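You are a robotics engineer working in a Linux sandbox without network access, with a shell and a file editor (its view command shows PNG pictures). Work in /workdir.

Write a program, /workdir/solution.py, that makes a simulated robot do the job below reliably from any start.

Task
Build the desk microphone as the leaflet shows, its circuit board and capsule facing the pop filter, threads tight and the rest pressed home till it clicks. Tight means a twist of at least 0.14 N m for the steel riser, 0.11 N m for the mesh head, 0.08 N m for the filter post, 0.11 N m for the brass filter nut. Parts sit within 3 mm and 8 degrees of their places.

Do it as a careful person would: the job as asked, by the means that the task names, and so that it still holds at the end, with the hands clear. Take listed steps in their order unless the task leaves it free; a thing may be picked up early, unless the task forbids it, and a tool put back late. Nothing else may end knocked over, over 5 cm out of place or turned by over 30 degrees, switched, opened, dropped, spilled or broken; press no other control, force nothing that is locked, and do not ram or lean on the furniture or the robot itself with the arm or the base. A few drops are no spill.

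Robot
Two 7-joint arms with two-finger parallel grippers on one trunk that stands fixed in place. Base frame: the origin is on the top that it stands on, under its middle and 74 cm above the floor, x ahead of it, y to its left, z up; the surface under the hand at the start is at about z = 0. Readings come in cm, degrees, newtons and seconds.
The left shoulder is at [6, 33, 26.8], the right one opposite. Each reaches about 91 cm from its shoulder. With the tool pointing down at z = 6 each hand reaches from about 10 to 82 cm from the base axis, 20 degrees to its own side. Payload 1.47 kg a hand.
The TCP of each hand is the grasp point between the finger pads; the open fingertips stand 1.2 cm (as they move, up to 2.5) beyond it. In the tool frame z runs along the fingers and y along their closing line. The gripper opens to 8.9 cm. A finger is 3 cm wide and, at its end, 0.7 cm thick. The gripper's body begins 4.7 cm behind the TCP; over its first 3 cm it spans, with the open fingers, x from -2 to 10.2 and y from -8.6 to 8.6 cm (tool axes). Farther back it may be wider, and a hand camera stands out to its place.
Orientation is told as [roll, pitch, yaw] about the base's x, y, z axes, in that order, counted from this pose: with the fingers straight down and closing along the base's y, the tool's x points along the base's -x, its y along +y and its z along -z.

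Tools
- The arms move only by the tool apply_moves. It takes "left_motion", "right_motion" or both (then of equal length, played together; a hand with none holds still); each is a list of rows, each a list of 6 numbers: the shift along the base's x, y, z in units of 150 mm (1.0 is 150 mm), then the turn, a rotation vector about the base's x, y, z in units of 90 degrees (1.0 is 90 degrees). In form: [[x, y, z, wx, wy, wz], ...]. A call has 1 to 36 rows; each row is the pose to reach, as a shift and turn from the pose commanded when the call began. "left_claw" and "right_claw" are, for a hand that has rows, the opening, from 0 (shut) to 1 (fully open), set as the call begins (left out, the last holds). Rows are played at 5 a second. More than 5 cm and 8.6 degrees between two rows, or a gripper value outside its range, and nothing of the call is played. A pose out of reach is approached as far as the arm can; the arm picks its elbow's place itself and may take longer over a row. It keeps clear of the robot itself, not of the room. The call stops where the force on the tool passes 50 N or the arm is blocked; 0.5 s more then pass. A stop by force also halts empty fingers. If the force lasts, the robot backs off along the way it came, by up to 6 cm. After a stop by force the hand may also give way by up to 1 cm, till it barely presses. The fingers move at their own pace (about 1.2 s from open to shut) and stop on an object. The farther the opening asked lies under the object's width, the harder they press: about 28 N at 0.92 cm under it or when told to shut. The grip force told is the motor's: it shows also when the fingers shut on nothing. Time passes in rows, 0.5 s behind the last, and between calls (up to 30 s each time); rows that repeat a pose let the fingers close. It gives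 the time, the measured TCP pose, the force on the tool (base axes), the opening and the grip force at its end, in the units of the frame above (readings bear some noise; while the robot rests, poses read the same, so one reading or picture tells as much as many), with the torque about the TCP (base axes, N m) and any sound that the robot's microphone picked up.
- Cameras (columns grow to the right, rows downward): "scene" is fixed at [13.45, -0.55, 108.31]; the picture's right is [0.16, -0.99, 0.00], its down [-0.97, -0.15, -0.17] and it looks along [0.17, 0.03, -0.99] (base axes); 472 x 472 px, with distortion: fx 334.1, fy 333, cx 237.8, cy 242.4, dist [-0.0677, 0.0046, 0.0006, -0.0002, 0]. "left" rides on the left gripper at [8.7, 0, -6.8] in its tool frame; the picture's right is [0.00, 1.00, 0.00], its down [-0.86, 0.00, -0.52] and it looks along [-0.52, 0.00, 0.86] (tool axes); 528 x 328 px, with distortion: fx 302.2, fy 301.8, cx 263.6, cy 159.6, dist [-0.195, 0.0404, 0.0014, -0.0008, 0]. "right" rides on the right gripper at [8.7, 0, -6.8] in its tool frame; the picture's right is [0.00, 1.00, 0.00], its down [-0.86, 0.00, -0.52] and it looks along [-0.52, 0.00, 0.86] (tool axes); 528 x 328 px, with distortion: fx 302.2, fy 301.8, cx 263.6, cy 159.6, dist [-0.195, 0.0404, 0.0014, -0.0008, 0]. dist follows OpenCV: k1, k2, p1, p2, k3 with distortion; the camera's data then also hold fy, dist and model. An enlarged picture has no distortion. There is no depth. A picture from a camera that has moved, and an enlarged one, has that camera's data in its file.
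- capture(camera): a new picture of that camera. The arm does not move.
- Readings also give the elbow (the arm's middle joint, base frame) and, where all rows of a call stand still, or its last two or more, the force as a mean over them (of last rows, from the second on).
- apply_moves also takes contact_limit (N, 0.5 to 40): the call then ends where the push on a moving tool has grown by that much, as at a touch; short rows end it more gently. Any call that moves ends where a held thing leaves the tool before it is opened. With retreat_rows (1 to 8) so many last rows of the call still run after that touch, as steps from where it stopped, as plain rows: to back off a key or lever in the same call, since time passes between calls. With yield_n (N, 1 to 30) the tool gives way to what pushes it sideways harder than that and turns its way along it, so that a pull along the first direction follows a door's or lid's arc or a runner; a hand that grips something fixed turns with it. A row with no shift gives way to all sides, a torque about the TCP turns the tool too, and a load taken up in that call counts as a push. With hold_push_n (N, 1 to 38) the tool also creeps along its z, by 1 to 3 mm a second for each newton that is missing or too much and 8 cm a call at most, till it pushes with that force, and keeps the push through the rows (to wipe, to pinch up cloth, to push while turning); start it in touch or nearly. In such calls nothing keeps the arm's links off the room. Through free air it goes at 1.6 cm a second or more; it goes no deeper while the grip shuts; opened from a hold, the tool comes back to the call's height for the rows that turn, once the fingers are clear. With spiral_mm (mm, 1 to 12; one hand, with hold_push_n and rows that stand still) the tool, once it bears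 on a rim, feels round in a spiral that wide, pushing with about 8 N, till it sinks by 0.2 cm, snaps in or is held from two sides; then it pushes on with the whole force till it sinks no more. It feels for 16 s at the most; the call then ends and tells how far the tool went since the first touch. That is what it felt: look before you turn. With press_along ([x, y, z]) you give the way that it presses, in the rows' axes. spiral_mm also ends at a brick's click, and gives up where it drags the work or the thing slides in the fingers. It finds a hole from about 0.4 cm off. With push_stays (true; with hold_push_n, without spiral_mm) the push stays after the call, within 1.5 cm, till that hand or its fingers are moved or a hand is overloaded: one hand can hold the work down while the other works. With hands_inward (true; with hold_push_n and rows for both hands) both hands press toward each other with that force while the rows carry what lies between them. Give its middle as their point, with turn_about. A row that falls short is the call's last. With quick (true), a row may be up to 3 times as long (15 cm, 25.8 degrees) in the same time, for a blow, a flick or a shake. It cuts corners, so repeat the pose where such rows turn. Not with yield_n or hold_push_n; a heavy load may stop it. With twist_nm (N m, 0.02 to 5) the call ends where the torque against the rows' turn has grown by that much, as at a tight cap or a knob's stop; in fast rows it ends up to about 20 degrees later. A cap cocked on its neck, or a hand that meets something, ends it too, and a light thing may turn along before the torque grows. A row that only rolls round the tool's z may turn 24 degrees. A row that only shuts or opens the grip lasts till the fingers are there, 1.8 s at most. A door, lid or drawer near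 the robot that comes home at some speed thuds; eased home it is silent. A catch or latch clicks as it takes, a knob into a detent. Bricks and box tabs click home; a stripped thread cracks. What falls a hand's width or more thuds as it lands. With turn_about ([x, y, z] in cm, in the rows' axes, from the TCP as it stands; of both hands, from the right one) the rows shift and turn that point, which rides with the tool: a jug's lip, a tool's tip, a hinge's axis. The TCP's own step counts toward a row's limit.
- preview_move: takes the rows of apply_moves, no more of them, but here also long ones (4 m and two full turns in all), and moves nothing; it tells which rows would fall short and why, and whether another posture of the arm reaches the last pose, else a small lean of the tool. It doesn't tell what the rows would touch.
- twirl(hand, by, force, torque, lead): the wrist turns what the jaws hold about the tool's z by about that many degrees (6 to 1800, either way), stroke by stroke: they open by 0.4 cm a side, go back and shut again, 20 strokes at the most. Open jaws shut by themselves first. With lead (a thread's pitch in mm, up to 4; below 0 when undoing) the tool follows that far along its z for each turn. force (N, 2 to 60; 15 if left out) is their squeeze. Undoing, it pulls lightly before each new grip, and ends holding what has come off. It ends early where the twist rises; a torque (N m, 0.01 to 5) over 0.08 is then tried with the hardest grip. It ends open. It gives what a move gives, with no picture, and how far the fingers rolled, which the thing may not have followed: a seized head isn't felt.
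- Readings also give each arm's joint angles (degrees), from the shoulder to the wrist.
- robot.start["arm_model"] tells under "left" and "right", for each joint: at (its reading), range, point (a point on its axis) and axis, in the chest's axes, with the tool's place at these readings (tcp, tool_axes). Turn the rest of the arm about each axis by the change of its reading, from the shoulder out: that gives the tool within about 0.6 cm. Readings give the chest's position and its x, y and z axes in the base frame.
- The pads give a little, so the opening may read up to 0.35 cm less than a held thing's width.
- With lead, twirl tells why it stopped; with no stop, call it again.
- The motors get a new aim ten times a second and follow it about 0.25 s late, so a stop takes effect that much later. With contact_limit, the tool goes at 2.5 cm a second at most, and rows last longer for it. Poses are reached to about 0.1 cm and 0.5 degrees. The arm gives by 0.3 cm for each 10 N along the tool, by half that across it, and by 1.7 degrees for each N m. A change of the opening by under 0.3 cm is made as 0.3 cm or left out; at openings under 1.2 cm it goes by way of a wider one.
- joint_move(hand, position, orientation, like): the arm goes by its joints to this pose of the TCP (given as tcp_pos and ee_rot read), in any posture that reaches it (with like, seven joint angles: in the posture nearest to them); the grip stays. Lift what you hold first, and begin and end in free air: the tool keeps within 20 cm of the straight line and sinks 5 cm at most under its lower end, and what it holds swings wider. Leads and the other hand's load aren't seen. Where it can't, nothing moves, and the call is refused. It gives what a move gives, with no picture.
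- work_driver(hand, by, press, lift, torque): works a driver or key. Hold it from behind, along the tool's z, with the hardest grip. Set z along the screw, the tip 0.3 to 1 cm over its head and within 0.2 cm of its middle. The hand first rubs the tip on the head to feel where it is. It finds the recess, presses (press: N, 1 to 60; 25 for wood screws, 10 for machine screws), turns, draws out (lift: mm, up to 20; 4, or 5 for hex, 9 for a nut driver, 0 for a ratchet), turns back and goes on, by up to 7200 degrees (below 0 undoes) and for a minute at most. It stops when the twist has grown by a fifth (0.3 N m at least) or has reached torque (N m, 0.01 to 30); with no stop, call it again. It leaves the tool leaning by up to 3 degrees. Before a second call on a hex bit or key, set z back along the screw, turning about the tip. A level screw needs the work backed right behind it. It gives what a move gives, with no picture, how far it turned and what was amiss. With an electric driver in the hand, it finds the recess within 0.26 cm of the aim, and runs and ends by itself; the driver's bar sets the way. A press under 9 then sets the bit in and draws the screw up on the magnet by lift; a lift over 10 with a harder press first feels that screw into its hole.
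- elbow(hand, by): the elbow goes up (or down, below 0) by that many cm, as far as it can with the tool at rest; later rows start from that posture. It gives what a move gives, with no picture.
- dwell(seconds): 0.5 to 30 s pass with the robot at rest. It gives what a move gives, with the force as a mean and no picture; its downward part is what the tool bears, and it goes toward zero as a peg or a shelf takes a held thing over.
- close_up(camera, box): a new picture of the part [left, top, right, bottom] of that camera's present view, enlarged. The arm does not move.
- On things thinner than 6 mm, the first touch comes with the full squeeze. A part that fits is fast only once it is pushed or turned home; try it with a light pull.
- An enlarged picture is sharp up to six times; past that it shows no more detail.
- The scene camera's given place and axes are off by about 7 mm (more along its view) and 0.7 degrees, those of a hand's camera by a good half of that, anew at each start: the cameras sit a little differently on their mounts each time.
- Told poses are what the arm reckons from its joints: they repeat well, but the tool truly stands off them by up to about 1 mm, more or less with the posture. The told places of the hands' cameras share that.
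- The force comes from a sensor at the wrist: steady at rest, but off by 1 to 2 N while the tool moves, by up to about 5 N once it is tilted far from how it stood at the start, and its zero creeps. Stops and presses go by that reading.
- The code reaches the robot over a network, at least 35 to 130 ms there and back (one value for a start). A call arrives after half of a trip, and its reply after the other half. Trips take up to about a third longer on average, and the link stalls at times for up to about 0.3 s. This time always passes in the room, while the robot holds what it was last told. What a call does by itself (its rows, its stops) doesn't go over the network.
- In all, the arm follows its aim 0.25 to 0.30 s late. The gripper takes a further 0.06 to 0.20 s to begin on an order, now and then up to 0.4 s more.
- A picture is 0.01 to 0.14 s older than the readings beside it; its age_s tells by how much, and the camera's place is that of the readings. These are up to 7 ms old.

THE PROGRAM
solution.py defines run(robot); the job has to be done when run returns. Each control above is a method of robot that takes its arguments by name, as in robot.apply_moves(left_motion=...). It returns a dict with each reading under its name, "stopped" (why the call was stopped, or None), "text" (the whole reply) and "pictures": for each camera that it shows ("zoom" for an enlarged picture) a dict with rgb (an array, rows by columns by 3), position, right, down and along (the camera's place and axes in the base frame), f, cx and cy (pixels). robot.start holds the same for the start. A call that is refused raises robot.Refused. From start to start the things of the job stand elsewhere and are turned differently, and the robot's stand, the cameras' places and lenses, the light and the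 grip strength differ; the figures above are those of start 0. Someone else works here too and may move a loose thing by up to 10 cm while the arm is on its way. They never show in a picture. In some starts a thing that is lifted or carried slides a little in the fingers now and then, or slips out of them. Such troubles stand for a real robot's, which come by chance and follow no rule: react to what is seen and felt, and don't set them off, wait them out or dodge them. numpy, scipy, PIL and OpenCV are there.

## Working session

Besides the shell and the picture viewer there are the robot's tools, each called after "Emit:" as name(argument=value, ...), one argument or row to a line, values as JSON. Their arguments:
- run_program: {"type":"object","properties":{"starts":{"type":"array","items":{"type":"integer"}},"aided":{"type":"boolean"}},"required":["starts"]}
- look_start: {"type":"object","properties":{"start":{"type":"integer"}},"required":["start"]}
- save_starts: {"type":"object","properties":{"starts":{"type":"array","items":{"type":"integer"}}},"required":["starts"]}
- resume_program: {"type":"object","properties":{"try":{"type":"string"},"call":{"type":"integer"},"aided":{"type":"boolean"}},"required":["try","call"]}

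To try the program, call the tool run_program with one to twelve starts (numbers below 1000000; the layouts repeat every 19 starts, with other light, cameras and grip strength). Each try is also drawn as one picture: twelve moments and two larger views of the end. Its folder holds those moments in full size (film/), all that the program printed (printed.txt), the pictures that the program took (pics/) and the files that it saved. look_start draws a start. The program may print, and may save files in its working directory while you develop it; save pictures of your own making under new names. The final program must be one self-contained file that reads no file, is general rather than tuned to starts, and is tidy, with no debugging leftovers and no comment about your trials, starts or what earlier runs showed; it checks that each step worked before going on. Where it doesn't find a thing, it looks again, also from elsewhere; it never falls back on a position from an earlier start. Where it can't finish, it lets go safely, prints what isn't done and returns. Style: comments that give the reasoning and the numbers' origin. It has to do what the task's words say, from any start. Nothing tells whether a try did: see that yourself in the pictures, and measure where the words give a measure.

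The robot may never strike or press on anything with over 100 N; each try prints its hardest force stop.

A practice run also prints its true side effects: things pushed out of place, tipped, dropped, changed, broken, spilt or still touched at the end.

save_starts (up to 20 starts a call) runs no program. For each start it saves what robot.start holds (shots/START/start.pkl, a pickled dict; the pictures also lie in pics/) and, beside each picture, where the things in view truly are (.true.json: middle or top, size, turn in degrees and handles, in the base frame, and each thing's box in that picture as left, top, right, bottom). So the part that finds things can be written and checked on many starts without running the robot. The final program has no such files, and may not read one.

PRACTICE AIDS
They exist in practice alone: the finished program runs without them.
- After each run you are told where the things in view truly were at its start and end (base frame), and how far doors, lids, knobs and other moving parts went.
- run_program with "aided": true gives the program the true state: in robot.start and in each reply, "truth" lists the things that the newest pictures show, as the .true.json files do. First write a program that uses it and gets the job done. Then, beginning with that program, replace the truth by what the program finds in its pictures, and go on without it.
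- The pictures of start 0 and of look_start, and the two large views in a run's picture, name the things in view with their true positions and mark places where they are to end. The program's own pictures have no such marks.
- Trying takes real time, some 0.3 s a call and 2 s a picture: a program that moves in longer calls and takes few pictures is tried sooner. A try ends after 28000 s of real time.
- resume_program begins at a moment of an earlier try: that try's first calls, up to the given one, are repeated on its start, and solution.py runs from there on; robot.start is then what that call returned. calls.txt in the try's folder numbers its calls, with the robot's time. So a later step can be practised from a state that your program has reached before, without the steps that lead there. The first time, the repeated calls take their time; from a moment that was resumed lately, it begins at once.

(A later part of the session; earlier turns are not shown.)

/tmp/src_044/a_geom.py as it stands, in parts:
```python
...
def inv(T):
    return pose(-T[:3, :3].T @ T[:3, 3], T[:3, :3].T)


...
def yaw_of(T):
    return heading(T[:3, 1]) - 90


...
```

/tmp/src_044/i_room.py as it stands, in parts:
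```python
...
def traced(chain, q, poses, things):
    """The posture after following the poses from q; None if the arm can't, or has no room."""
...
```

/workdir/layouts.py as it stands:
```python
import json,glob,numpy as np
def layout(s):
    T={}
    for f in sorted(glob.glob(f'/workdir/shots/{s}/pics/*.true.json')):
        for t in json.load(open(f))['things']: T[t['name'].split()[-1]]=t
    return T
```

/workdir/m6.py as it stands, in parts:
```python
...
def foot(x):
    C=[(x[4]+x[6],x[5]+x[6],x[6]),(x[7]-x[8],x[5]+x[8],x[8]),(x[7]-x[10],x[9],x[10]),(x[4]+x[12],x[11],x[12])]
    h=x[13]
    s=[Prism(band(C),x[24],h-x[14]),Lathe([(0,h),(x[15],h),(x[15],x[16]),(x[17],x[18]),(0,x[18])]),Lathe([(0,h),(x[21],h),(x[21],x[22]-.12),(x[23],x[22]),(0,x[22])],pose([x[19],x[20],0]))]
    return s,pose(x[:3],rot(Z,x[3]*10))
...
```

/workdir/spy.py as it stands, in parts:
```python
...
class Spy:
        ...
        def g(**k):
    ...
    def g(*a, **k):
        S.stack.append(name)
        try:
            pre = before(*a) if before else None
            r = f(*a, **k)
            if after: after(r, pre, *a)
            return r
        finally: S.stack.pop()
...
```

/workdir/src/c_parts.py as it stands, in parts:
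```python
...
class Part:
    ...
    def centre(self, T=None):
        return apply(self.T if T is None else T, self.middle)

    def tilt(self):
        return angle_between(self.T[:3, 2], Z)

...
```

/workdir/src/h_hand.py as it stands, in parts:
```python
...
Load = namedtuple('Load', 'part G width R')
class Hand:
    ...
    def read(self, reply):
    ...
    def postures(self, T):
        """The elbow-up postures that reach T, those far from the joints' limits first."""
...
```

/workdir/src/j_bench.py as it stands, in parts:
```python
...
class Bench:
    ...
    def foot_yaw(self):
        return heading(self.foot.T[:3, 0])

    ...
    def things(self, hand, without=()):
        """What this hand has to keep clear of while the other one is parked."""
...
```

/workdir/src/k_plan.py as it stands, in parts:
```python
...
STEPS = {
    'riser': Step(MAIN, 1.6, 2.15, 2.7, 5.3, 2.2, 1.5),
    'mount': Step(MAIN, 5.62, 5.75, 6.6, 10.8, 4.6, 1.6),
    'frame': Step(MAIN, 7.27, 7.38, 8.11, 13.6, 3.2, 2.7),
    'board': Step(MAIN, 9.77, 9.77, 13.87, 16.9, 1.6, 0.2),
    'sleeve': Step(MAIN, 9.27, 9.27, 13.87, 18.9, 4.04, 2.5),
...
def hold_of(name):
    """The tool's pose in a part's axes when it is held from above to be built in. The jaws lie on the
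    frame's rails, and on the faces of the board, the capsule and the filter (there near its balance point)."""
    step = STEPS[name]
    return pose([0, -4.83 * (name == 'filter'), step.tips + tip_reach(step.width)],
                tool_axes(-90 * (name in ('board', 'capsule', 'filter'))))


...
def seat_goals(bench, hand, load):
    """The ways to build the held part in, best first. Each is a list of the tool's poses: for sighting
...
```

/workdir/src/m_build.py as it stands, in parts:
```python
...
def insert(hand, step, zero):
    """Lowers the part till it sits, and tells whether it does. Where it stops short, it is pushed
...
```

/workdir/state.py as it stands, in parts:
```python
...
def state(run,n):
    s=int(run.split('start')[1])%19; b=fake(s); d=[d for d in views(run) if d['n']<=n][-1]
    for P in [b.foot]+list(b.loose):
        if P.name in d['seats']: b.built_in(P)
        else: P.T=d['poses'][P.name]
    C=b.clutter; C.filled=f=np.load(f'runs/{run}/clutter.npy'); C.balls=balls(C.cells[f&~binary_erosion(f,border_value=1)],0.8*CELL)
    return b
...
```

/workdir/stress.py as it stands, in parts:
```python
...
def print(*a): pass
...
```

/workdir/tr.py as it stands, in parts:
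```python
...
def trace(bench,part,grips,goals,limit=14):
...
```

```bash
cd /workdir && cat src/h_hand.py spy.py drop.py state.py tr.py
```

```text
# ======================================================================================
# One hand: its moves, its readings and its camera.
# ======================================================================================
GIVE = np.array([0.025, 0.025, 0.05])       # cm that the arm gives for each N, across the upright tool and along it


class Setback(Exception):
    """Something didn't go as planned. The step is begun again from what is then seen."""


class Moved(Setback):
    """A part isn't where it was; the plan itself was sound."""


class NoWay(Setback):
    """A held part can't be brought to where it should go."""


class GiveUp(Exception):
    """The job can't be finished."""


# A held part, its pose in the tool's axes, the jaws' opening on it, and its axes if it is put down again.
Load = namedtuple('Load', 'part G width R')


class Hand:
    def __init__(self, robot, side):
        self.robot, self.side = robot, side
        self.outward = 1 if side == 'left' else -1
        self.chain = Chain(robot.start['arm_model'][side],
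                           pose(robot.start['chest position'], np.array(robot.start['chest axes']).T))
        self.lens = View(robot.start['pictures'][side], pose())
        self.mount, self.cast = None, None      # see calibrate
        self.bias = np.zeros(3)
        self.load, self.parked = None, False
        self.sounds, self.stopped = '', ''      # what has been heard, and why the last move ended early
        self.read(robot.start)
        # Parked, the arm stretches out and back. That turns its shoulder and elbow away from the other arm's work.
        self.rest = self.stance(125, 50)

    def read(self, reply):
        told = {key[len(self.side) + 1:]: value for key, value in reply.items() if key.startswith(self.side)}
        self.T = pose(told['tcp_pos'] + self.bias,
                      Rotation.from_euler('xyz', told['ee_rot'], degrees=True).as_matrix() @ TOOL_DOWN)
        self.q, self.opening = np.array(told['joint angles'], float), told['width']
        self.gripping = told['gripper_force'] > 5 and self.opening > 0.3
        self.force, self.torque = np.array(told['contact_force'], float), np.array(told['torque'], float)
        self.sounds += ' '.join(line for line in reply['text'].split('\n') if line.startswith('heard'))

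    def check_hold(self):
        """The jaws are told to shut all the time, so they close in when a part gets away."""
        load = self.load
        if self.opening > load.width - 0.3 and 'left the tool' not in self.stopped:
            return
        self.read(self.robot.dwell(seconds=1.5))
        if self.opening < 0.15:
            self.load = None
            load.part.lose(self.T[:3, 3])
            raise Setback(f'the {load.part.name} slipped out of the fingers')
        if self.opening < load.width - 0.3:
            self.load = load._replace(width=self.opening)
            raise Setback(f'the {load.part.name} has shifted in the fingers')

    @property
    def height(self):
        return self.T[2, 3]

    # ---- moves
    def follow(self, poses, opening=None, **options):
        """Plays the poses as rows. Returns whether a limit among the options ended them early."""
        self.parked = False
        poses = list(poses) or [self.T]
        if opening is not None:
            options[self.side + '_claw'] = float(np.clip(opening / FULL_OPENING, 0, 1))
        while poses:
            # A call's turns are told from its first pose, so they have to stay under half a turn.
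            turning = np.cumsum([apart(A, B)[1] for A, B in zip([self.T] + poses, poses[:36])])
            count = max(1, int((turning < 165).sum()))
            self.call('apply_moves', **self.rows(poses[:count]), **options)
            if 'left the tool' in self.stopped:     # check_hold has found nothing amiss, so go on
                poses = poses[np.argmin([sum(apart(self.T, T)) for T in poses[:count]]):]
                continue
            goal, poses = poses[count - 1], poses[count:]
            if self.stopped and 'blocked' not in self.stopped and {'contact_limit', 'twist_nm', 'hold_push_n'} & set(options):
                return True
            shift, turn = apart(self.T, goal)
            if self.stopped or turn > 5 or (shift > 1.5 and 'hold_push_n' not in options):
                raise Setback(f"the {self.side} arm didn't get to where it was sent")
        return False

    def rows(self, poses):
        rows, turn = [], np.zeros(3)
        for T in poses:
            short = rotvec(T[:3, :3] @ self.T[:3, :3].T)
            turn = min(short, short - 360 * unit(short), key=lambda each: np.linalg.norm(each - turn))   # past half a turn
            rows.append(np.r_[(T[:3, 3] - self.T[:3, 3]) / 15, turn / 90].round(5).tolist())
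        return {self.side + '_motion': rows}

    def nudge(self, shift=(0, 0, 0), yaw=0.0):
        """A small step from the commanded pose, which under load is not where the tool is; then a short rest."""
        self.call('apply_moves', **{self.side + '_motion': [[*(np.array(shift) / 15).tolist(), 0, 0, yaw / 90]] * 3})

    def can_follow(self, poses):
        """Asks the robot whether its own body and joints allow this way."""
        poses = [self.T] + poses
        while len(poses) > 37:      # the pose that is missed the least is left out, till they fit into one call
            flat = np.array([(T[:3] * [10, 10, 10, 1]).ravel() for T in poses])
            steps, skips = (np.linalg.norm(flat[k:] - flat[:-k], axis=1) for k in (1, 2))
            del poses[1 + np.argmin(steps[1:] + steps[:-1] - 0.9 * skips)]
        try:
            return 'would fall short' not in self.robot.preview_move(**self.rows(poses[1:]))['text']
        except self.robot.Refused:
            return False

    def call(self, control, **arguments):
        try:
            reply = getattr(self.robot, control)(**arguments)
        except self.robot.Refused as refusal:
            raise Setback(f'a move of the {self.side} arm was refused ({refusal})') from None
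        self.read(reply)
        self.stopped = reply['stopped'] or ''
        if self.load:
            self.check_hold()

    def go(self, T, opening=None, step=3.0, **options):
        return self.follow(way(self.T, T, step), opening, **options)

    def rise(self, by, step=3.0, **options):
        return self.go(shifted(self.T, by * Z), step=step, **options)

    def rest_a_moment(self):
        """The readings of a tool at rest are means, and free of the errors that moving brings."""
        self.call('dwell', seconds=0.6)

    def jaws(self, opening):
        self.follow([self.T], opening)

    def push(self, force, **options):
        self.follow([self.T] * 6, hold_push_n=force, **options)

    def ease(self, zero, ways=(1, 1, 1)):
        """Lets the arm's spring go slack in these directions; zero is the force read in free air."""
        self.nudge((self.force - zero) * GIVE * ways)

    def jump(self, T, q):
        """To the pose T by the joints, in the posture q. Only for an empty hand, high over the bench."""
        for bearing in (55, 10):        # the robot finds no way where the straight line leads over its shoulder
            with suppress(Setback):
                return self.by_joints(T, q)
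            self.by_joints(*self.stance(bearing))
        return self.by_joints(T, q)

    def by_joints(self, T, q):
        self.parked = False
        angles = Rotation.from_matrix(T[:3, :3] @ TOOL_DOWN).as_euler('xyz', degrees=True)
        self.call('joint_move', hand=self.side, position=T[:3, 3].tolist(), orientation=angles.tolist(), like=q.tolist())
        if apart(self.T, T)[0] > 1.5:
            raise Setback(f"the {self.side} arm didn't get to where it was sent")

    def stance(self, bearing, reach=36):
        """A high pose with the arm swung outward by so many degrees and the wrist unwound, and its posture."""
        bearing *= self.outward
        T = pose(self.chain.shoulder + reach * level(bearing) + 14 * Z, tool_axes(bearing + 180))
        return T, self.postures(T)[0]

    def strain(self, points):
        """A cost for working at these points: the arm does best from 28 to 48 cm off its shoulder."""
        span = np.linalg.norm((points - self.chain.shoulder)[..., :2], axis=-1)
        return 0.02 * (np.abs(span - 38) - 10).clip(min=0) ** 2

    def postures(self, T):
        """The elbow-up postures that reach T, those far from the joints' limits first."""
        base = -self.outward * heading(T[:3, 3] - self.chain.shoulder)
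        wrist = wrap(-180 + self.outward * yaw_of(T) + base)
        wrists = [wrist] + [wrist - 360 * np.sign(wrist)] * int(abs(wrist) > 150)
        found = [self.chain.solve(T, [base, -20, 0, 130, 0, 80, q7], 0.5, 60) for q7 in wrists]
        return sorted((q for q in found if q is not None and self.chain.margin(q) > JOINT_MARGIN),
                      key=lambda q: -self.chain.margin(q))

    # ---- pictures
    def wide(self):
        return self.robot.capture(camera=self.side)['pictures'][self.side]

    def enlarged(self, points, margin):
        """An enlarged picture of these points (given in the camera's axes) and a margin round them."""
        pixels = self.lens.project(points)
        low, high = pixels.min(0), pixels.max(0)
        half = (high - low) / 2 + margin * self.lens.scale(np.mean(points, 0))
        half = np.array([WIDTH, HEIGHT]) / 2 * np.clip(max(2 * half / [WIDTH, HEIGHT]), 1 / 6, 1)     # sharp up to 6 times
        middle = np.clip((low + high) / 2, half, [WIDTH, HEIGHT] - half)
        frame = np.r_[middle - half, middle + half].round().astype(int).tolist()
        return self.robot.close_up(camera=self.side, box=frame)['pictures']['zoom']

    def view(self, points=None, margin=1.0):
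        """A new picture, wide or enlarged round the points."""
        picture = self.wide() if points is None else self.enlarged(apply(inv(self.T @ self.mount), points), margin)
        axes = Rotation.from_matrix(np.array([picture[key] for key in ('right', 'down', 'along')]).T).as_matrix()
        # The camera's told place is steadier than the TCP's reading, so the tool's pose is taken from it.
        T = pose(picture['position'], axes) @ inv(TOLD_MOUNT)
        self.bias += 0.3 * (T - self.T)[:3, 3]
        self.T = T
        view = View(picture, T @ self.mount)
        view.blocked = view.cover(finger_solids(self.opening), T, 0.01 * view.focal[0])
        if self.load:
            view.blocked |= view.cover(self.load.part.solids, T @ self.load.G, 5)
        return view

    def calibrate(self):
        """Works out the camera's true place from the fingers, seen open and shut against the bench."""
        self.jaws(FULL_OPENING)
        mount, pictures = rough_mount(self.wide()), []
        for state, side in (('open', (1, 1, 1)), ('open', (1, -1, 1)), ('shut', None)):
            ends = np.reshape(FINGER_EDGES[state], (-1, 3))
            if state == 'shut':
                self.follow([self.T] * 2, 0)
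            points = ends * side if side else np.vstack([ends, ends * [1, -1, 1]])
            pictures.append((self.enlarged(apply(inv(mount), points), 0.6), state))
        self.jaws(FULL_OPENING)
        self.mount, support = exact_mount(pictures, mount)
        self.cast = colour_cast(self.view())
        return support > 0.6




# ---------------- development only ----------------
import pickle, sys, time, traceback, os, builtins
np.set_printoptions(precision=2, suppress=True, linewidth=200)
class S: truth = {}; n = 0; t = 0; views = []; bench = None; stack = []; seen = {}
def log(*a):
    with open('log.txt', 'a') as f: builtins.print(f'[{S.n} {S.t:.0f}s]', *a, file=f)
def detail(*a):
    with open('detail.txt', 'a') as f: builtins.print(f'[{S.n} {S.t:.0f}s]', *a, file=f)
def print(*a):
    log('##', *a); detail('##', *a)
def _name(t):
    return t['name'].split()[-1]
class Spy:
    def __init__(self, robot):
        self.r, self.start, self.Refused = robot, robot.start, robot.Refused
    def __getattr__(self, name):
        f = getattr(self.r, name)
        def g(**k):
            S.n += 1
            try: r = f(**k)
            except self.Refused as e:
                detail(name, 'REFUSED', e); raise
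            S.t = r.get('time_s', S.t)
            if r.get('truth'):
                S.truth = {_name(t): t for t in r['truth']}
                for n, t in S.truth.items():
                    old = S.seen.get(n); S.seen[n] = t
                    busy = S.bench and (n == getattr(S, 'part', None) and any(x in S.stack for x in ('build_in', 'put_down')))
                    if old and 'centre' in t and not busy and np.linalg.norm(np.subtract(t['centre'], old['centre'])) > 0.35:
                        log('   MOVES', n, old['centre'], '->', t['centre'], 'tilt', t.get('tilt'), '/'.join(S.stack))
            if name in ('apply_moves', 'joint_move', 'dwell'):
                side = k.get('hand') or ('left' if 'left_motion' in k else 'right' if 'right_motion' in k else S.side); S.side = side
                opts = {a: (round(b, 2) if isinstance(b, float) else b) for a, b in k.items() if not a.endswith('motion') and a not in ('position', 'orientation', 'like', 'hand')}
                t = S.truth.get(getattr(S, 'part', None), {})
                heard = [l for l in r['text'].split('\n') if l.startswith('heard')]
                detail(S.stack[-1:] and S.stack[-1], name[0], side[0], len(k.get(side + '_motion', [])), opts, np.array(r[side + '_tcp_pos']), np.array(r[side + '_ee_rot']).round(1),
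                       'F', np.array(r[side + '_contact_force']).round(1), 'tz', r[side + '_torque'][2], 'w', r[side + '_width'], '|', t.get('centre'), t.get('yaw'), t.get('tilt'), (r['stopped'] or '')[:70], *heard, *([f"pf {[(S.truth[n]['yaw'], S.truth[n]['tilt']) for n in ('post', 'filter') if n in S.truth]}"] if getattr(S, 'part', None) == 'nut' else []))
                if heard and 'snap' not in heard[0]: log('   HEARD', *heard, '/'.join(S.stack))
                if r['stopped'] and not ({'contact_limit', 'twist_nm', 'spiral_mm'} & set(k)): log('   STOP', r['stopped'][:120], '/'.join(S.stack))
            if name == 'preview_move' and 'fall short' in r['text']: detail('preview', r['text'][-200:])
            return r
        return g
def err(part, T, R=None):
    t = S.truth.get(part.name)
    if t is None or T is None: return 'no truth'
    d = part.centre(T) - t['centre']
    if R is not None: d = d @ R
    s = f"{d} tilt {angle_between(T[:3, 2], Z):.1f}/{t.get('tilt', 0)}"
    if part.name in ROLLS and t.get('tilt', 0) < 20: s += f" yaw {wrap(heading(T[:3, 0]) - t['yaw'], PERIOD.get(part.name, 360)):.1f}"
    return s
def spy_on(owner, name, before=None, after=None):
    f = globals()[name] if owner is None else getattr(owner, name)
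    def g(*a, **k):
        S.stack.append(name)
        try:
            pre = before(*a) if before else None
            r = f(*a, **k)
            if after: after(r, pre, *a)
            return r
        finally: S.stack.pop()
    if owner is None: globals()[name] = g
    else: setattr(owner, name, g)
_view = Hand.view
def view(self, points=None, margin=1.0):
    v = _view(self, points, margin); b = S.bench
    S.views.append(dict(n=S.n, tag='/'.join(S.stack), side=self.side, jpg=cv2.imencode('.png', v.rgb)[1], f=v.focal, c=v.centre, dist=v.dist, T=self.T, mount=self.mount, cast=self.cast, opening=self.opening, q=self.q,
                        truth=S.truth, part=getattr(S, 'part', None), load=self.load and (self.load.part.name, *self.load[1:]), poses={p.name: p.T for p in [b.foot] + b.loose}, seats={p.name: s for p, s in b.seats.items()}))
    return v
Hand.view = view
def _take(bench, plan):
    S.part = plan.part.name
    log('TAKE', plan.part.name, plan.hand.side, plan.grips.__name__, 'at', plan.grip.T[:3, 3].round(1), 'yaw %.0f lean %.0f' % (yaw_of(plan.grip.T), angle_between(plan.grip.T[:3, 2], -Z)), 'w %.2f/%.2f' % (plan.grip.width, plan.opening))
spy_on(None, 'take', _take, lambda r, pre, b, p: log('   taken w', p.hand.opening, err(p.part, p.hand.T @ p.hand.load.G, p.hand.T[:3, :3])))
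spy_on(Bench, 'confirm', None, lambda r, pre, b, h, p, riv: log('   confirm', p.name, r, len(riv), '%.2f' % p.merit, err(p, p.T, h.T[:3, :3])))
spy_on(Bench, 'identify', None, lambda r, pre, b, h, parts, o, at, *a: None if len(a) > 1 else log('   identify', at.round(0)[:2], r and f'{r.name} {r.merit:.2f} {err(r, r.T)}'))
spy_on(Hand, 'calibrate', None, lambda r, pre, h: log('   calibrate', h.side, r, (inv(TOLD_MOUNT) @ h.mount)[:3, 3], rotvec(inv(TOLD_MOUNT) @ h.mount), h.cast))
spy_on(None, 'measure_foot', None, lambda r, pre, b, h: log('   foot %.2f' % r, err(b.foot, b.foot.T, h.T[:3, :3])))
spy_on(None, 'measure_held', lambda h, *a: err(h.load.part, h.T @ h.load.G, h.T[:3, :3]), lambda r, pre, h, *a: log('   held %.2f' % r, pre, '->', err(h.load.part, h.T @ h.load.G, h.T[:3, :3])))
def _target(r, pre, b, h, step):
    t = S.truth.get('foot')
    if t: log('   target %.2f' % r[1], (apply(r[0], [*step.xy, 0]) - (np.multiply(t['centre'], [1, 1, 0]) + rot(Z, t['yaw']) @ [step.xy[0] - 1.9, step.xy[1] - 1.0, 0])) @ h.T[:3, :3])
spy_on(None, 'measure_target', None, _target)
spy_on(None, 'insert', lambda h, s, z: S.n, lambda r, pre, h, s, z: log('   inserted', r, 'in', S.n - pre, 'calls; z %.2f' % ((h.T @ h.load.G)[2, 3] - s.sits), err(h.load.part, h.T @ h.load.G, h.T[:3, :3])))
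def _built(r, pre, b, h):
    t = S.truth.get(S.part, {}); p = [p for p in b.seats if p.name == S.part][0]
    log('   BUILT', S.part, err(p, b.foot.T @ b.seats[p]))
spy_on(None, 'build_in', None, _built)
spy_on(None, 'put_down', None, lambda r, pre, b, h: log('   put down', [err(p, p.T) + str(p.T is not None and p.centre().round(0)) for p in b.loose if p.name == S.part]))
for _n in ('carry', 'measure_seated', 'square_filter', 'aim', 'press', 'let_go', 'snap_in'): spy_on(None, _n)
for _n in ('look', 'search', 'withdraw', 'park'): spy_on(Bench, _n)
spy_on(None, 'shut_in', None, lambda r, pre, b: log('   shut in', [p.name for p in r]))
spy_on(None, 'press', None, lambda r, pre, h, z: r or log('   NO CLICK'))
for _n in ('run_down', 'draw_up', 'regrip', 'back_off'): spy_on(Wrench, _n)
def _fe(r, pre, b, h):
    t, f = S.truth.get('filter'), S.truth.get('foot')
    log('   filter_error %.1f' % r, t and f and (wrap(t['yaw'] - f['yaw']), t['tilt']))
spy_on(None, 'filter_error', None, _fe)
def _survey(r, pre, b): np.save('clutter.npy', b.clutter.filled)
spy_on(Bench, 'survey', None, _survey)
def final():
    f = S.seen.get('foot'); out = []
    if not f: return
    R = rot(Z, f['yaw']); o = np.multiply(f['centre'], [1, 1, 0]) - R @ [1.9, 1.0, 0]
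    for name, step in STEPS.items():
        t = S.seen.get(name)
        if t is None: out.append(name + ':unseen'); continue
        d = (np.array(t['centre']) - o) @ R - Part(name).middle - [*step.xy, step.home]
        out.append(f"{name} {d.round(1)} t{t['tilt']}" + (f" y{wrap(t['yaw'] - f['yaw'], PERIOD.get(name, 360)):.0f}" if name in ROLLS else ''))
    log('FINAL', '; '.join(out))
_init = Bench.__init__
def init(self, robot):
    _init(self, robot); S.bench = self
Bench.__init__ = init
_run = run
def run(robot):
    t0 = time.time()
    try: _run(Spy(robot))
    except Exception: log('CRASH', traceback.format_exc()[-1500:])
    try: final()
    except Exception: log(traceback.format_exc()[-500:])
    pickle.dump(S.views, open('views.pkl', 'wb'))
    log('END real %.0f s cpu %.0f s' % (time.time() - t0, time.process_time()), len(S.views), 'views')

# ---------------- fault injection (development only) ----------------
class D: rng = None; count = {}
_follow = Hand.follow
def follow(self, poses, opening=None, **options):
    if S.stack[-1:] == ['carry'] and self.load and len(poses) > 8:
        if D.rng is None: D.rng = np.random.default_rng(int(abs(S.bench.foot.T[0, 3]) * 1e6) % 100000)
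        load = self.load; name = load.part.name
        if D.count.get(name, 0) < 2 and D.rng.random() < 0.4:
            k = int(D.rng.integers(4, min(38, len(poses) - 2)))
            local = np.array([apply(inv(S.bench.foot.T) @ T @ load.G, load.part.middle) for T in poses[:-3]])
            over = np.flatnonzero((abs(local[:, 0] - 1.9) < 9) & (abs(local[:, 1] - 1) < 7.5))
            if len(over) and D.rng.random() < 0.5: k = max(3, int(D.rng.choice(over[:8])) - 1)
            D.count[name] = D.count.get(name, 0) + 1
            _follow(self, poses[:k])
            self.load = None
            log('DROP', name, 'row', k, 'of', len(poses), 'foot frame', local[min(k, len(local) - 1)].round(1))
            self.jaws(load.width + 1.5)
            self.call('dwell', seconds=2.0)
            self.rise(4); self.jaws(0)
            load.part.lose(self.T[:3, 3])
            D.last = name
            raise Setback(f'the {name} slipped out of the fingers')
    return _follow(self, poses, opening, **options)
Hand.follow = follow
def _landed(r, pre, b):
    name = getattr(D, 'last', None); D.last = None
    t, f = S.seen.get(name), S.seen.get('foot')
    if t and f:
        R = rot(Z, f['yaw']); p = next(p for p in b.loose if p.name == name)
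        log('LANDED', name, t['centre'], 'tilt', t.get('tilt'), 'foot frame', ((np.array(t['centre']) - np.multiply(f['centre'], [1, 1, 0])) @ R + [1.9, 1, 0]).round(1), 'belief', p.T is not None and err(p, p.T))
spy_on(Bench, 'search', None, _landed)
spy_on(Bench, 'look_on_plate')
# rebuild the program's belief at call n of a run, for planner tests
from plansim import *
def state(run,n):
    s=int(run.split('start')[1])%19; b=fake(s); d=[d for d in views(run) if d['n']<=n][-1]
    for P in [b.foot]+list(b.loose):
        if P.name in d['seats']: b.built_in(P)
        else: P.T=d['poses'][P.name]
    C=b.clutter; C.filled=f=np.load(f'runs/{run}/clutter.npy'); C.balls=balls(C.cells[f&~binary_erosion(f,border_value=1)],0.8*CELL)
    return b
def why(b,part,grips):
    for hand in b.hands:
        things=b.things(hand,[part])
        for g in grips(part):
            room=gap(g.T,hand_shape(g.width+LEAST_SLACK),things)
            print(hand.side,g.T[:3,3].round(1),'yaw %.0f lean %.0f room %.1f'%(yaw_of(g.T),angle_between(g.T[:3,2],-Z),room),len(hand.postures(g.T)))
from stress import *
from state import state
from builtins import print
def trace(bench,part,grips,goals,limit=14):
    options=[]; rooms=[]
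    for hand in bench.hands:
        things = bench.things(hand, [part])
        burden = (0.3 * (hand.strain(part.centre()) + hand.strain(bench.foot.T[:3, 3])))
        for grip in grips(part):
            room = gap(grip.T, hand_shape(grip.width + LEAST_SLACK), things)
            rooms.append((round(float(room),1),hand.side[0],round(wrap(yaw_of(grip.T))),round(angle_between(grip.T[:3,2],-Z)),len(hand.postures(grip.T))))
            if room > 0.15:
                for q in hand.postures(grip.T):
                    merit = min(room, 2.5) + grip.merit - burden - 0.004 * abs(q[6]) - 0.05 * max(0, 25 - hand.chain.margin(q))
                    options.append((merit, hand, things, grip, room, q))
    print(len(options),'options', sorted(rooms,reverse=True)[:8])
    for _, hand, things, grip, room, q in sorted(options, key=lambda option: -option[0])[:limit]:
        opening = min(grip.width + np.clip(2 * room, LEAST_SLACK, 1.8), FULL_OPENING)
        shape, load = hand_shape(opening), Load(part, inv(grip.T) @ part.T, grip.width, grip.R)
        msg=[]
        for back, eye in approaches(part, grip):
            rise = through(grip.T, shifted(grip.T, back), eye)
            c=is_clear([grip.T] + rise, shape, things, 0.0)
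            q_eye = traced(hand.chain, q, rise, things) if c else None
            higher = q_eye is not None and next(ways_up(hand.chain, q_eye, eye, shape, things), None)
            m='blocked' if not c else 'untraced' if q_eye is None else 'noup' if not higher else 'ok'
            if higher:
                gl=list(islice(goals(bench,hand,load),30))
                m+=' goals %d carry %s'%(len(gl),any(carry_ways(bench, hand, q, grip.T, load, iter(gl), 14)))
            msg.append(m)
        print(hand.side,'yaw %.0f lean %.0f room %.1f'%(yaw_of(grip.T),angle_between(grip.T[:3,2],-Z),room),q.round(),msg)
```

```bash
cd /workdir && cat plansim.py stress.py slips.py | head -150; grep -n -E 'TAKE|put down|##|LANDED|DROP' runs/047_start40/log.txt | cut -c1-170 | head -40
```

```text
# offline planner test on true layouts (no vision, no physics)
from dev import *
from layouts import layout
import sys,time,types
exec(src(*'abcdefghijk'))
def fake(s):
    st=pickle.load(open(f'shots/{s}/start.pkl','rb')); r=types.SimpleNamespace(start=st); b=Bench(r); L=layout(s)
    if s==1: L['nut']=dict(centre=[19,-13,.7],yaw=0,tilt=0)
    for P in [b.foot]+b.loose:
        t=L.get(P.name)
        if t is None: t=dict(centre=[45,-40,1],yaw=0,tilt=90*(P.name=='riser'))
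        c=np.array([*t['centre'][:2],0.])
        if P.name=='foot': R=rot(Z,t['yaw']); P.T=pose(c-R@[1.9,1,0],R)
        else: P.T=P.resting(rot(Z,t['yaw']*(P.name in ROLLS or t['tilt']>0))@min(P.rests,key=lambda R:abs(angle_between(R[:,2],Z)-t['tilt'])),c)
    C=b.clutter; cells=C.cells; f=cells[...,0]>76
    for n in ('leaflet','station'):
        if n in L:
            t=L[n]; l=(cells-[*t['centre'][:2],0])@rot(Z,t['yaw']); m=(abs(l[...,0])<t['size'][0]/2)&(abs(l[...,1])<t['size'][1]/2)&(l[...,2]<t['size'][2])
            if n=='leaflet': m&=l[...,2]<(l[...,1]+t['size'][1]/2)*26.5/13+1
            f|=m
    C.filled=f; C.balls=balls(cells[f&~binary_erosion(f,border_value=1)],0.8*CELL)
    return b
if __name__=='__main__':
  for s in map(int,sys.argv[1:]):
    b=fake(s); out=[]; t00=time.time()
    for part in list(b.loose):
        for it in range(4):
            t0=time.time(); up=part.tilt()<5; kind='B' if up else 'T'
            plan=plan_taking(b,part,next_grips,seat_goals if up else bench_goals)
            if plan is None: kind='S'; plan=plan_taking(b,part,shifting_grips,bench_goals)
            if plan is None: out.append(f'{part.name}:FAIL({time.time()-t0:.0f}s)'); break
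            h=plan.hand; load=Load(part,inv(plan.grip.T)@part.T,plan.grip.width,plan.grip.R)
            q=traced(h.chain,plan.q,plan.descent+way(plan.descent[-1],plan.grip.T),np.array([[0,0,99,0.]]))
            if q is None: out.append('NOTRACE'); q=h.postures(plan.grip.T)[0]
            w=next(carry_ways(b,h,q,plan.grip.T,load,(seat_goals if kind=='B' else bench_goals)(b,h,load),40),None)
            if w is None: out.append(f'{part.name}:NOCARRY'); break
            dt=time.time()-t0
            out.append(f"{part.name[:3]}:{kind}{h.side[0]}"+(f"[{(len(w[1])-2)*SPIN}]" if len(w[1])>2 else '')+(f'({dt:.0f}s)' if dt>3 else ''))
            if kind=='B': break
            part.T=w[1][-1]@load.G
            if part.tilt()<5 and part.name not in ROLLS: part.T=pose(part.T[:3,3])
        b.built_in(part)
    print(s,' '.join(out),f'{time.time()-t00:.0f}s',flush=True)
# offline stress test of the planner: real beliefs after the survey, random moves and drops
from dev import *
import sys,time,types,os,glob
exec(src(*'abcdefghijklmn'))
def belief(s):
    fn=f'/tmp/belief{s}.pkl'
    if not os.path.exists(fn):
        run=sorted(glob.glob(f'runs/*_start{s}/clutter.npy'))[-1].split('/')[1]
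        d=next(d for d in views(run) if 'take' in d['tag'])
        pickle.dump((d['poses'],np.load(f'runs/{run}/clutter.npy')),open(fn,'wb'))
    poses,f=pickle.load(open(fn,'rb'))
    b=Bench(types.SimpleNamespace(start=pickle.load(open(f'shots/{s}/start.pkl','rb'))))
    for P in [b.foot]+b.loose: P.T=poses[P.name]
    C=b.clutter; C.filled=f; C.balls=balls(C.cells[f&~binary_erosion(f,border_value=1)],0.8*CELL)
    b.search=lambda: None
    return b
def free(b,part,T):
    pts=apply(T,part.cloud); th=b.things(b.hands[0],[part]); th=th[th[:,2]-th[:,3]<pts[:,2].max()+1]
    c=part.centre(T)
    return c[0]>3 and c[0]<68 and abs(c[1])<62 and (cdist(pts[::5],th[:,:3])-th[:,3]).min()>0.1 and cdist(pts[::5,:2],apply(b.foot.T,b.foot.cloud)[::5,:2]).min()>0.3
class G: pass
def take(b,plan):
    p=plan.part; h=plan.hand
    if p.name==G.moved:
        G.moved=None
        for _ in range(30):
            T=turned(p.T,rot(Z,G.rng.uniform(-40,40)),p.centre()); T=shifted(T,G.rng.uniform(5,10)*level(G.rng.uniform(0,360)))
            if free(b,p,T): p.T=T; G.out.append('(moved)'); raise Moved('x')
    G.plan=plan; h.load=Load(p,inv(plan.grip.T)@p.T,plan.grip.width,plan.grip.R)
def go(b,h,goals,kind):
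    plan=G.plan; load=h.load; p=load.part
    q=traced(h.chain,plan.q,plan.descent+plan.approach,np.array([[0,0,99,0.]]))
    if q is None: G.out.append('NOTRACE'); q=h.postures(plan.grip.T)[0]
    w=next(carry_ways(b,h,q,plan.grip.T,load,goals(b,h,load)),None); h.load=None
    G.out.append(f'{p.name[:3]}:{kind}{h.side[0]}')
    if w is None: G.out.append('NOCARRY'); p.shunned.append((h,plan.grip.T)); raise NoWay('nocarry')
    if G.rng.random()<G.slips:
        at=w[0][G.rng.integers(len(w[0]))][:3,3]*[1,1,0]
        for _ in range(30):
            T=p.resting(rot(Z,G.rng.uniform(0,360))@p.rests[G.rng.integers(len(p.rests))],at+G.rng.normal(size=3)*[6,6,0])
            if free(b,p,T): p.T=T; p.shunned=[]; G.out.append('(drop %.0f)'%p.tilt()); raise Setback('slip')
    return p,w[1][-1]@load.G
def put_down(b,h):
    p,T=go(b,h,bench_goals,'T' if G.plan.grips is next_grips and G.plan.part.tilt()>5 else 'S')
    T=p.righted(T); R=min(p.rests,key=lambda R:abs(angle_between(R[:,2],Z)-angle_between(T[:3,2],Z))+0.1*angle_between(R[2],T[2,:3]))
    if abs(R[2,2]-T[2,2])>0.03: G.out.append('(tips %.0f)'%angle_between(T[:3,2],Z)); T=p.resting(rot(Z,heading(T[:3,2])-heading(R[:,2]))@R,p.centre(T)*[1,1,0])
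    p.T=T; p.shunned=[]
def build_in(b,h):
    p,T=go(b,h,seat_goals,'B'); b.built_in(p)
_print=print
def print(*a): pass
def trial(s,seed,slips=0.12):
    b=belief(s); G.rng=np.random.default_rng([s,seed]); G.out=[]; G.moved=G.rng.choice(ORDER[1:]) if seed else None; G.slips=slips*bool(seed); t0=time.time(); res='ok'
    try:
        for part in shut_in(b): any(attempt(b, part, lambda: set_aside(b, part)) for _ in range(6))
        for part in list(b.loose): work_on(b,part)
    except GiveUp as e:
        res='FAIL '+str(e)+' at %s tilt %.0f'%(part.centre().round(0),part.tilt())
        pickle.dump(({p.name:p.T for p in [b.foot]+b.loose},[p.name for p in b.seats]),open(f'/tmp/fail_{s}_{seed}.pkl','wb'))
    _print(s,seed,res,'|',' '.join(G.out),f'{time.time()-t0:.0f}s',flush=True)
def failed(s,seed):
    b=belief(s); poses,seats=pickle.load(open(f'/tmp/fail_{s}_{seed}.pkl','rb'))
    for P in list(b.loose):
        if P.name in seats: b.built_in(P)
        else: P.T=poses[P.name]
    return b
if __name__=='__main__':
    for seed in map(int,sys.argv[1:]):
        for s in range(19): trial(s,seed)
import re,sys,glob,collections
C=collections.defaultdict(lambda:[0,0]); S=collections.defaultdict(list)
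for f in sorted(sum([glob.glob(f'runs/{r}_*/log.txt') for r in sys.argv[1:]],[])):
    key=None
    for l in open(f):
        m=re.search(r'TAKE (\w+) (\w+) (\w+) .* lean (\d+)',l)
        if m: key=(m[1],m[3][0],int(m[4]))
        if 'taken w' in l: C[key][0]+=1
        m=re.search(r'stopped in row (\d+).*left the tool.* (\S+)$',l)
        if m: row=m[1]
        if 'slipped out' in l: C[key][1]+=1; S[f[5:-8]].append(f'{key[0]}/{key[2]}@{row}')
for k in sorted(C): print(k,C[k],end='; ')
print()
for k in sorted(S,key=lambda k:int(k.split('start')[1])): print(k,*S[k])
41:[83 86s] TAKE riser left next_grips at [20.5  3.2  3. ] yaw -222 lean 24 w 2.20/4.00
45:[91 99s] ## Setback: the mount has been moved.
46:[91 99s] TAKE riser left next_grips at [21.   4.2  3. ] yaw -224 lean 24 w 2.20/4.00
49:[103 116s] DROP riser row 9 of 34 foot frame [ 8.3 16.9  9.2]
50:[107 122s] ## Setback: the riser slipped out of the fingers.
53:[114 131s] LANDED riser [15.2, 8.7, 1.1] tilt 90 foot frame [ 3.8 23.2  1.1] belief [ 0.05 -0.01  0.  ] tilt 90.0/90
54:[114 131s] TAKE riser right shifting_grips at [15.2  8.8  2.6] yaw -42 lean 0 w 2.20/4.00
57:[121 143s] ## Setback: the deck has been moved.
58:[121 143s] TAKE riser right shifting_grips at [15.2  8.8  2.6] yaw -42 lean 0 w 2.20/4.00
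63:[141 174s]    put down ['[0.2 0.  0. ] tilt 90.0/90[20. 15.  1.]']
64:[141 174s] TAKE riser right next_grips at [19.9 15.   3. ] yaw 17 lean 24 w 2.20/4.00
69:[165 222s]    put down ['[ 0.1 -0.1  0. ] tilt 0.0/0[ 44. -33.   3.]']
70:[165 222s] TAKE riser right next_grips at [ 44. -33.   4.] yaw -177 lean 0 w 2.20/4.00
76:[189 272s]    put down ['[ 0.1 -0.1  0. ] tilt 0.0/0[ 44. -33.   3.]']
77:[189 272s] TAKE riser right next_grips at [ 44. -33.   4.] yaw -180 lean 0 w 2.20/4.00
79:[197 292s] ## Setback: the deck has been moved.
80:[197 292s] TAKE riser right next_grips at [ 44. -33.   4.] yaw -150 lean 0 w 2.20/4.00
83:[209 323s] DROP riser row 12 of 27 foot frame [ 20.9 -24.4   6.8]
84:[213 330s] ## Setback: the riser slipped out of the fingers.
87:[220 336s] LANDED riser [44.0, -33.1, 2.5] tilt 0 foot frame [ 20.8 -24.7   2.5] belief [ 0.49  0.19 -0.  ] tilt 0.0/0
88:[220 336s] TAKE riser right next_grips at [ 44.5 -32.9   4. ] yaw -150 lean 0 w 2.20/4.00
92:[239 382s]    put down ['[0.1 0.1 0. ] tilt 0.0/0[ 44. -33.   3.]']
93:[239 382s] TAKE post right next_grips at [ 45.5 -20.3  12.4] yaw -160 lean 0 w 1.35/3.15
98:[256 421s] DROP post row 17 of 25 foot frame [ 33.5 -17.8  11.7]
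99:[260 427s] ## Setback: the post slipped out of the fingers.
104:[269 435s] LANDED post [53.7, -23.1, 7.2] tilt 0 foot frame [ 32.8 -17.5   7.2] belief [ 0.17  0.57 -0.  ] tilt 0.0/0
105:[269 435s] TAKE post right next_grips at [ 53.9 -22.5  12.4] yaw -170 lean 0 w 1.35/3.15
109:[282 471s] DROP post row 18 of 25 foot frame [ 34.8 -18.5  11.7]
110:[286 477s] ## Setback: the post slipped out of the fingers.
113:[293 485s] LANDED post [55.6, -23.8, 7.2] tilt 0 foot frame [ 34.4 -18.7   7.2] belief [ 0.18  0.58 -0.  ] tilt 0.0/0
114:[293 485s] TAKE post right next_grips at [ 55.8 -23.2  12.4] yaw -170 lean 0 w 1.35/3.15
118:[312 535s]    put down ['[0.1  0.1  0.01] tilt 0.5/0[ 56. -24.   7.]']
119:[312 535s] TAKE head right shifting_grips at [ 34.8 -23.5   2.9] yaw -228 lean 0 w 4.06/5.86
122:[333 589s]    put down ['[ 0.1  -0.1  -0.07] tilt 90.0/90[ 56. -36.   2.]']
123:[333 589s] TAKE frame right next_grips at [ 43.8 -11.7   3. ] yaw 54 lean 30 w 3.90/5.70
127:[343 610s] ## Setback: the mount has been moved.
128:[343 610s] TAKE frame right next_grips at [ 44.1 -11.5   3. ] yaw 53 lean 30 w 3.90/5.70
134:[364 662s]    put down ['[ 0.  -0.1  0. ] tilt 0.0/0 yaw -12.8[ 44. -18.   3.]']
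135:[364 662s] TAKE capsule right next_grips at [ 24.3 -31.3   3. ] yaw -170 lean 35 w 2.74/4.54
137:[372 684s] ## Setback: the ring has been moved.
```

```bash
cd /workdir && cat > /tmp/t.py <<'E'
from tr import *
b=state('047_start40',165)
p=[p for p in b.loose if p.name=='riser'][0]
print(p.centre(), b.foot.centre(), b.foot_yaw())
trace(b,p,next_grips,seat_goals,8)
E
OMP_NUM_THREADS=1 timeout 500 python3 -c "import sys; sys.path.insert(0,'.'); exec(open('/tmp/t.py').read())"
```

```text
[20.  15.   1.1] [ 19.164 -13.206   1.348] 14.523900896666671
6 options [(4.0, 'r', 17, 35, 1), (4.0, 'r', 17, 30, 1), (4.0, 'r', 17, 24, 1), (4.0, 'l', 17, 35, 1), (4.0, 'l', 17, 30, 1), (4.0, 'l', 17, 24, 1)]
right yaw 17 lean 24 room 4.0 [ 79.  21.  -1. 128. -50.  27. -74.] ['ok goals 10 carry False', 'untraced', 'ok goals 10 carry False']
right yaw 17 lean 30 room 4.0 [ 80.  22.   0. 129. -63.  30. -62.] ['ok goals 30 carry False', 'untraced', 'ok goals 30 carry False']
right yaw 17 lean 35 room 4.0 [ 80.  22.   2. 129. -71.  34. -53.] ['ok goals 30 carry False', 'untraced', 'ok goals 30 carry False']
left yaw 17 lean 35 room 4.0 [ 74. -13.   3. 173. -60.  40. -32.] ['ok goals 30 carry True', 'ok goals 30 carry True', 'ok goals 30 carry True']
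left yaw 17 lean 30 room 4.0 [ 68. -16.   3. 175. -58.  35. -39.] ['untraced', 'ok goals 30 carry True', 'untraced']
left yaw 17 lean 24 room 4.0 [ 60. -19.   4. 177. -52.  29. -51.] ['untraced', 'untraced', 'untraced']
```

```bash
cd /workdir && cat > /tmp/t.py <<'E'
from tr import *
for run,n in (('047_start40',189),('047_start47',280)):
    b=state(run,n)
    p=[p for p in b.loose if p.name=='riser'][0]
    print(p.centre(), p.tilt(), b.foot.centre(), b.foot_yaw())
    trace(b,p,next_grips,seat_goals,5)
    for h in b.hands:
        t0=time.time()
        load=Load(p,inv(hold_of(p.name)),STEPS[p.name].width,np.eye(3))
        gl=seat_goals(b,h,load); things=b.things(h,[p])
        ok=[(round(yaw_of(g[0])),len(g)) for g in gl if any(traced(h.chain,q,g[1:],things) is not None for q in h.postures(g[0]))]
        print(h.side,len(gl),ok[:10],len(ok),time.time()-t0)
E
OMP_NUM_THREADS=1 timeout 500 python3 -c "import sys; sys.path.insert(0,'.'); exec(open('/tmp/t.py').read())"
```

```text
[ 44.  -33.    2.5] 0.0002806656688806397 [ 19.164 -13.206   1.348] 14.523900896666671
34 options [(4.0, 'r', 173, 0, 1), (4.0, 'r', 163, 0, 1), (4.0, 'r', 153, 0, 1), (4.0, 'r', 143, 0, 1), (4.0, 'r', 133, 0, 1), (4.0, 'r', 123, 0, 1), (4.0, 'r', 113, 0, 1), (4.0, 'r', 103, 0, 1)]
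right yaw -177 lean 0 room 4.0 [ -0.   5.  -0. 148.  -0.  27.  -3.] ['ok goals 30 carry False']
right yaw -187 lean 0 room 4.0 [ -0.   5.  -0. 148.  -0.  27.   7.] ['ok goals 30 carry False']
right yaw -167 lean 0 room 4.0 [ -0.   5.  -0. 148.  -0.  27. -13.] ['ok goals 30 carry False']
right yaw -197 lean 0 room 4.0 [ -0.   5.  -0. 148.  -0.  27.  17.] ['ok goals 30 carry False']
right yaw -157 lean 0 room 4.0 [ -0.   5.   0. 148.  -0.  27. -23.] ['ok goals 30 carry False']
left 144 [(75, 17), (85, 17), (-265, 17), (-255, 17), (-245, 17), (-235, 17), (-225, 17), (-215, 17), (-205, 17), (-195, 17)] 104 1.3526616096496582
right 144 [] 0 0.3433353900909424
[ 56.  -36.    2.5] 0.020820368993683433 [ 17.283 -13.221   1.345] -11.729694461131103
35 options [(4.0, 'r', 176, 0, 1), (4.0, 'r', 166, 0, 1), (4.0, 'r', 66, 0, 1), (4.0, 'r', 56, 0, 1), (4.0, 'r', 46, 0, 1), (4.0, 'r', 36, 0, 1), (4.0, 'r', 26, 0, 1), (4.0, 'r', 16, 0, 1)]
right yaw -184 lean 0 room 4.0 [ -3.  23.   0. 121.  -0.  36.   1.] ['ok goals 30 carry False']
right yaw -174 lean 0 room 4.0 [ -3.  23.   0. 121.  -0.  36.  -9.] ['ok goals 30 carry False']
right yaw -194 lean 0 room 4.0 [ -3.  23.   0. 121.  -0.  36.  11.] ['ok goals 30 carry False']
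right yaw -164 lean 0 room 4.0 [ -3.  23.   0. 121.  -0.  36. -19.] ['ok goals 30 carry False']
right yaw -204 lean 0 room 3.1 [ -3.  23.   0. 121.  -0.  36.  21.] ['ok goals 30 carry False']
left 144 [(78, 17), (88, 17), (-262, 17), (-252, 17), (-242, 17), (-232, 17), (-222, 17), (-212, 17), (-202, 17), (-192, 17)] 103 1.2358145713806152
right 144 [] 0 0.3141040802001953
```

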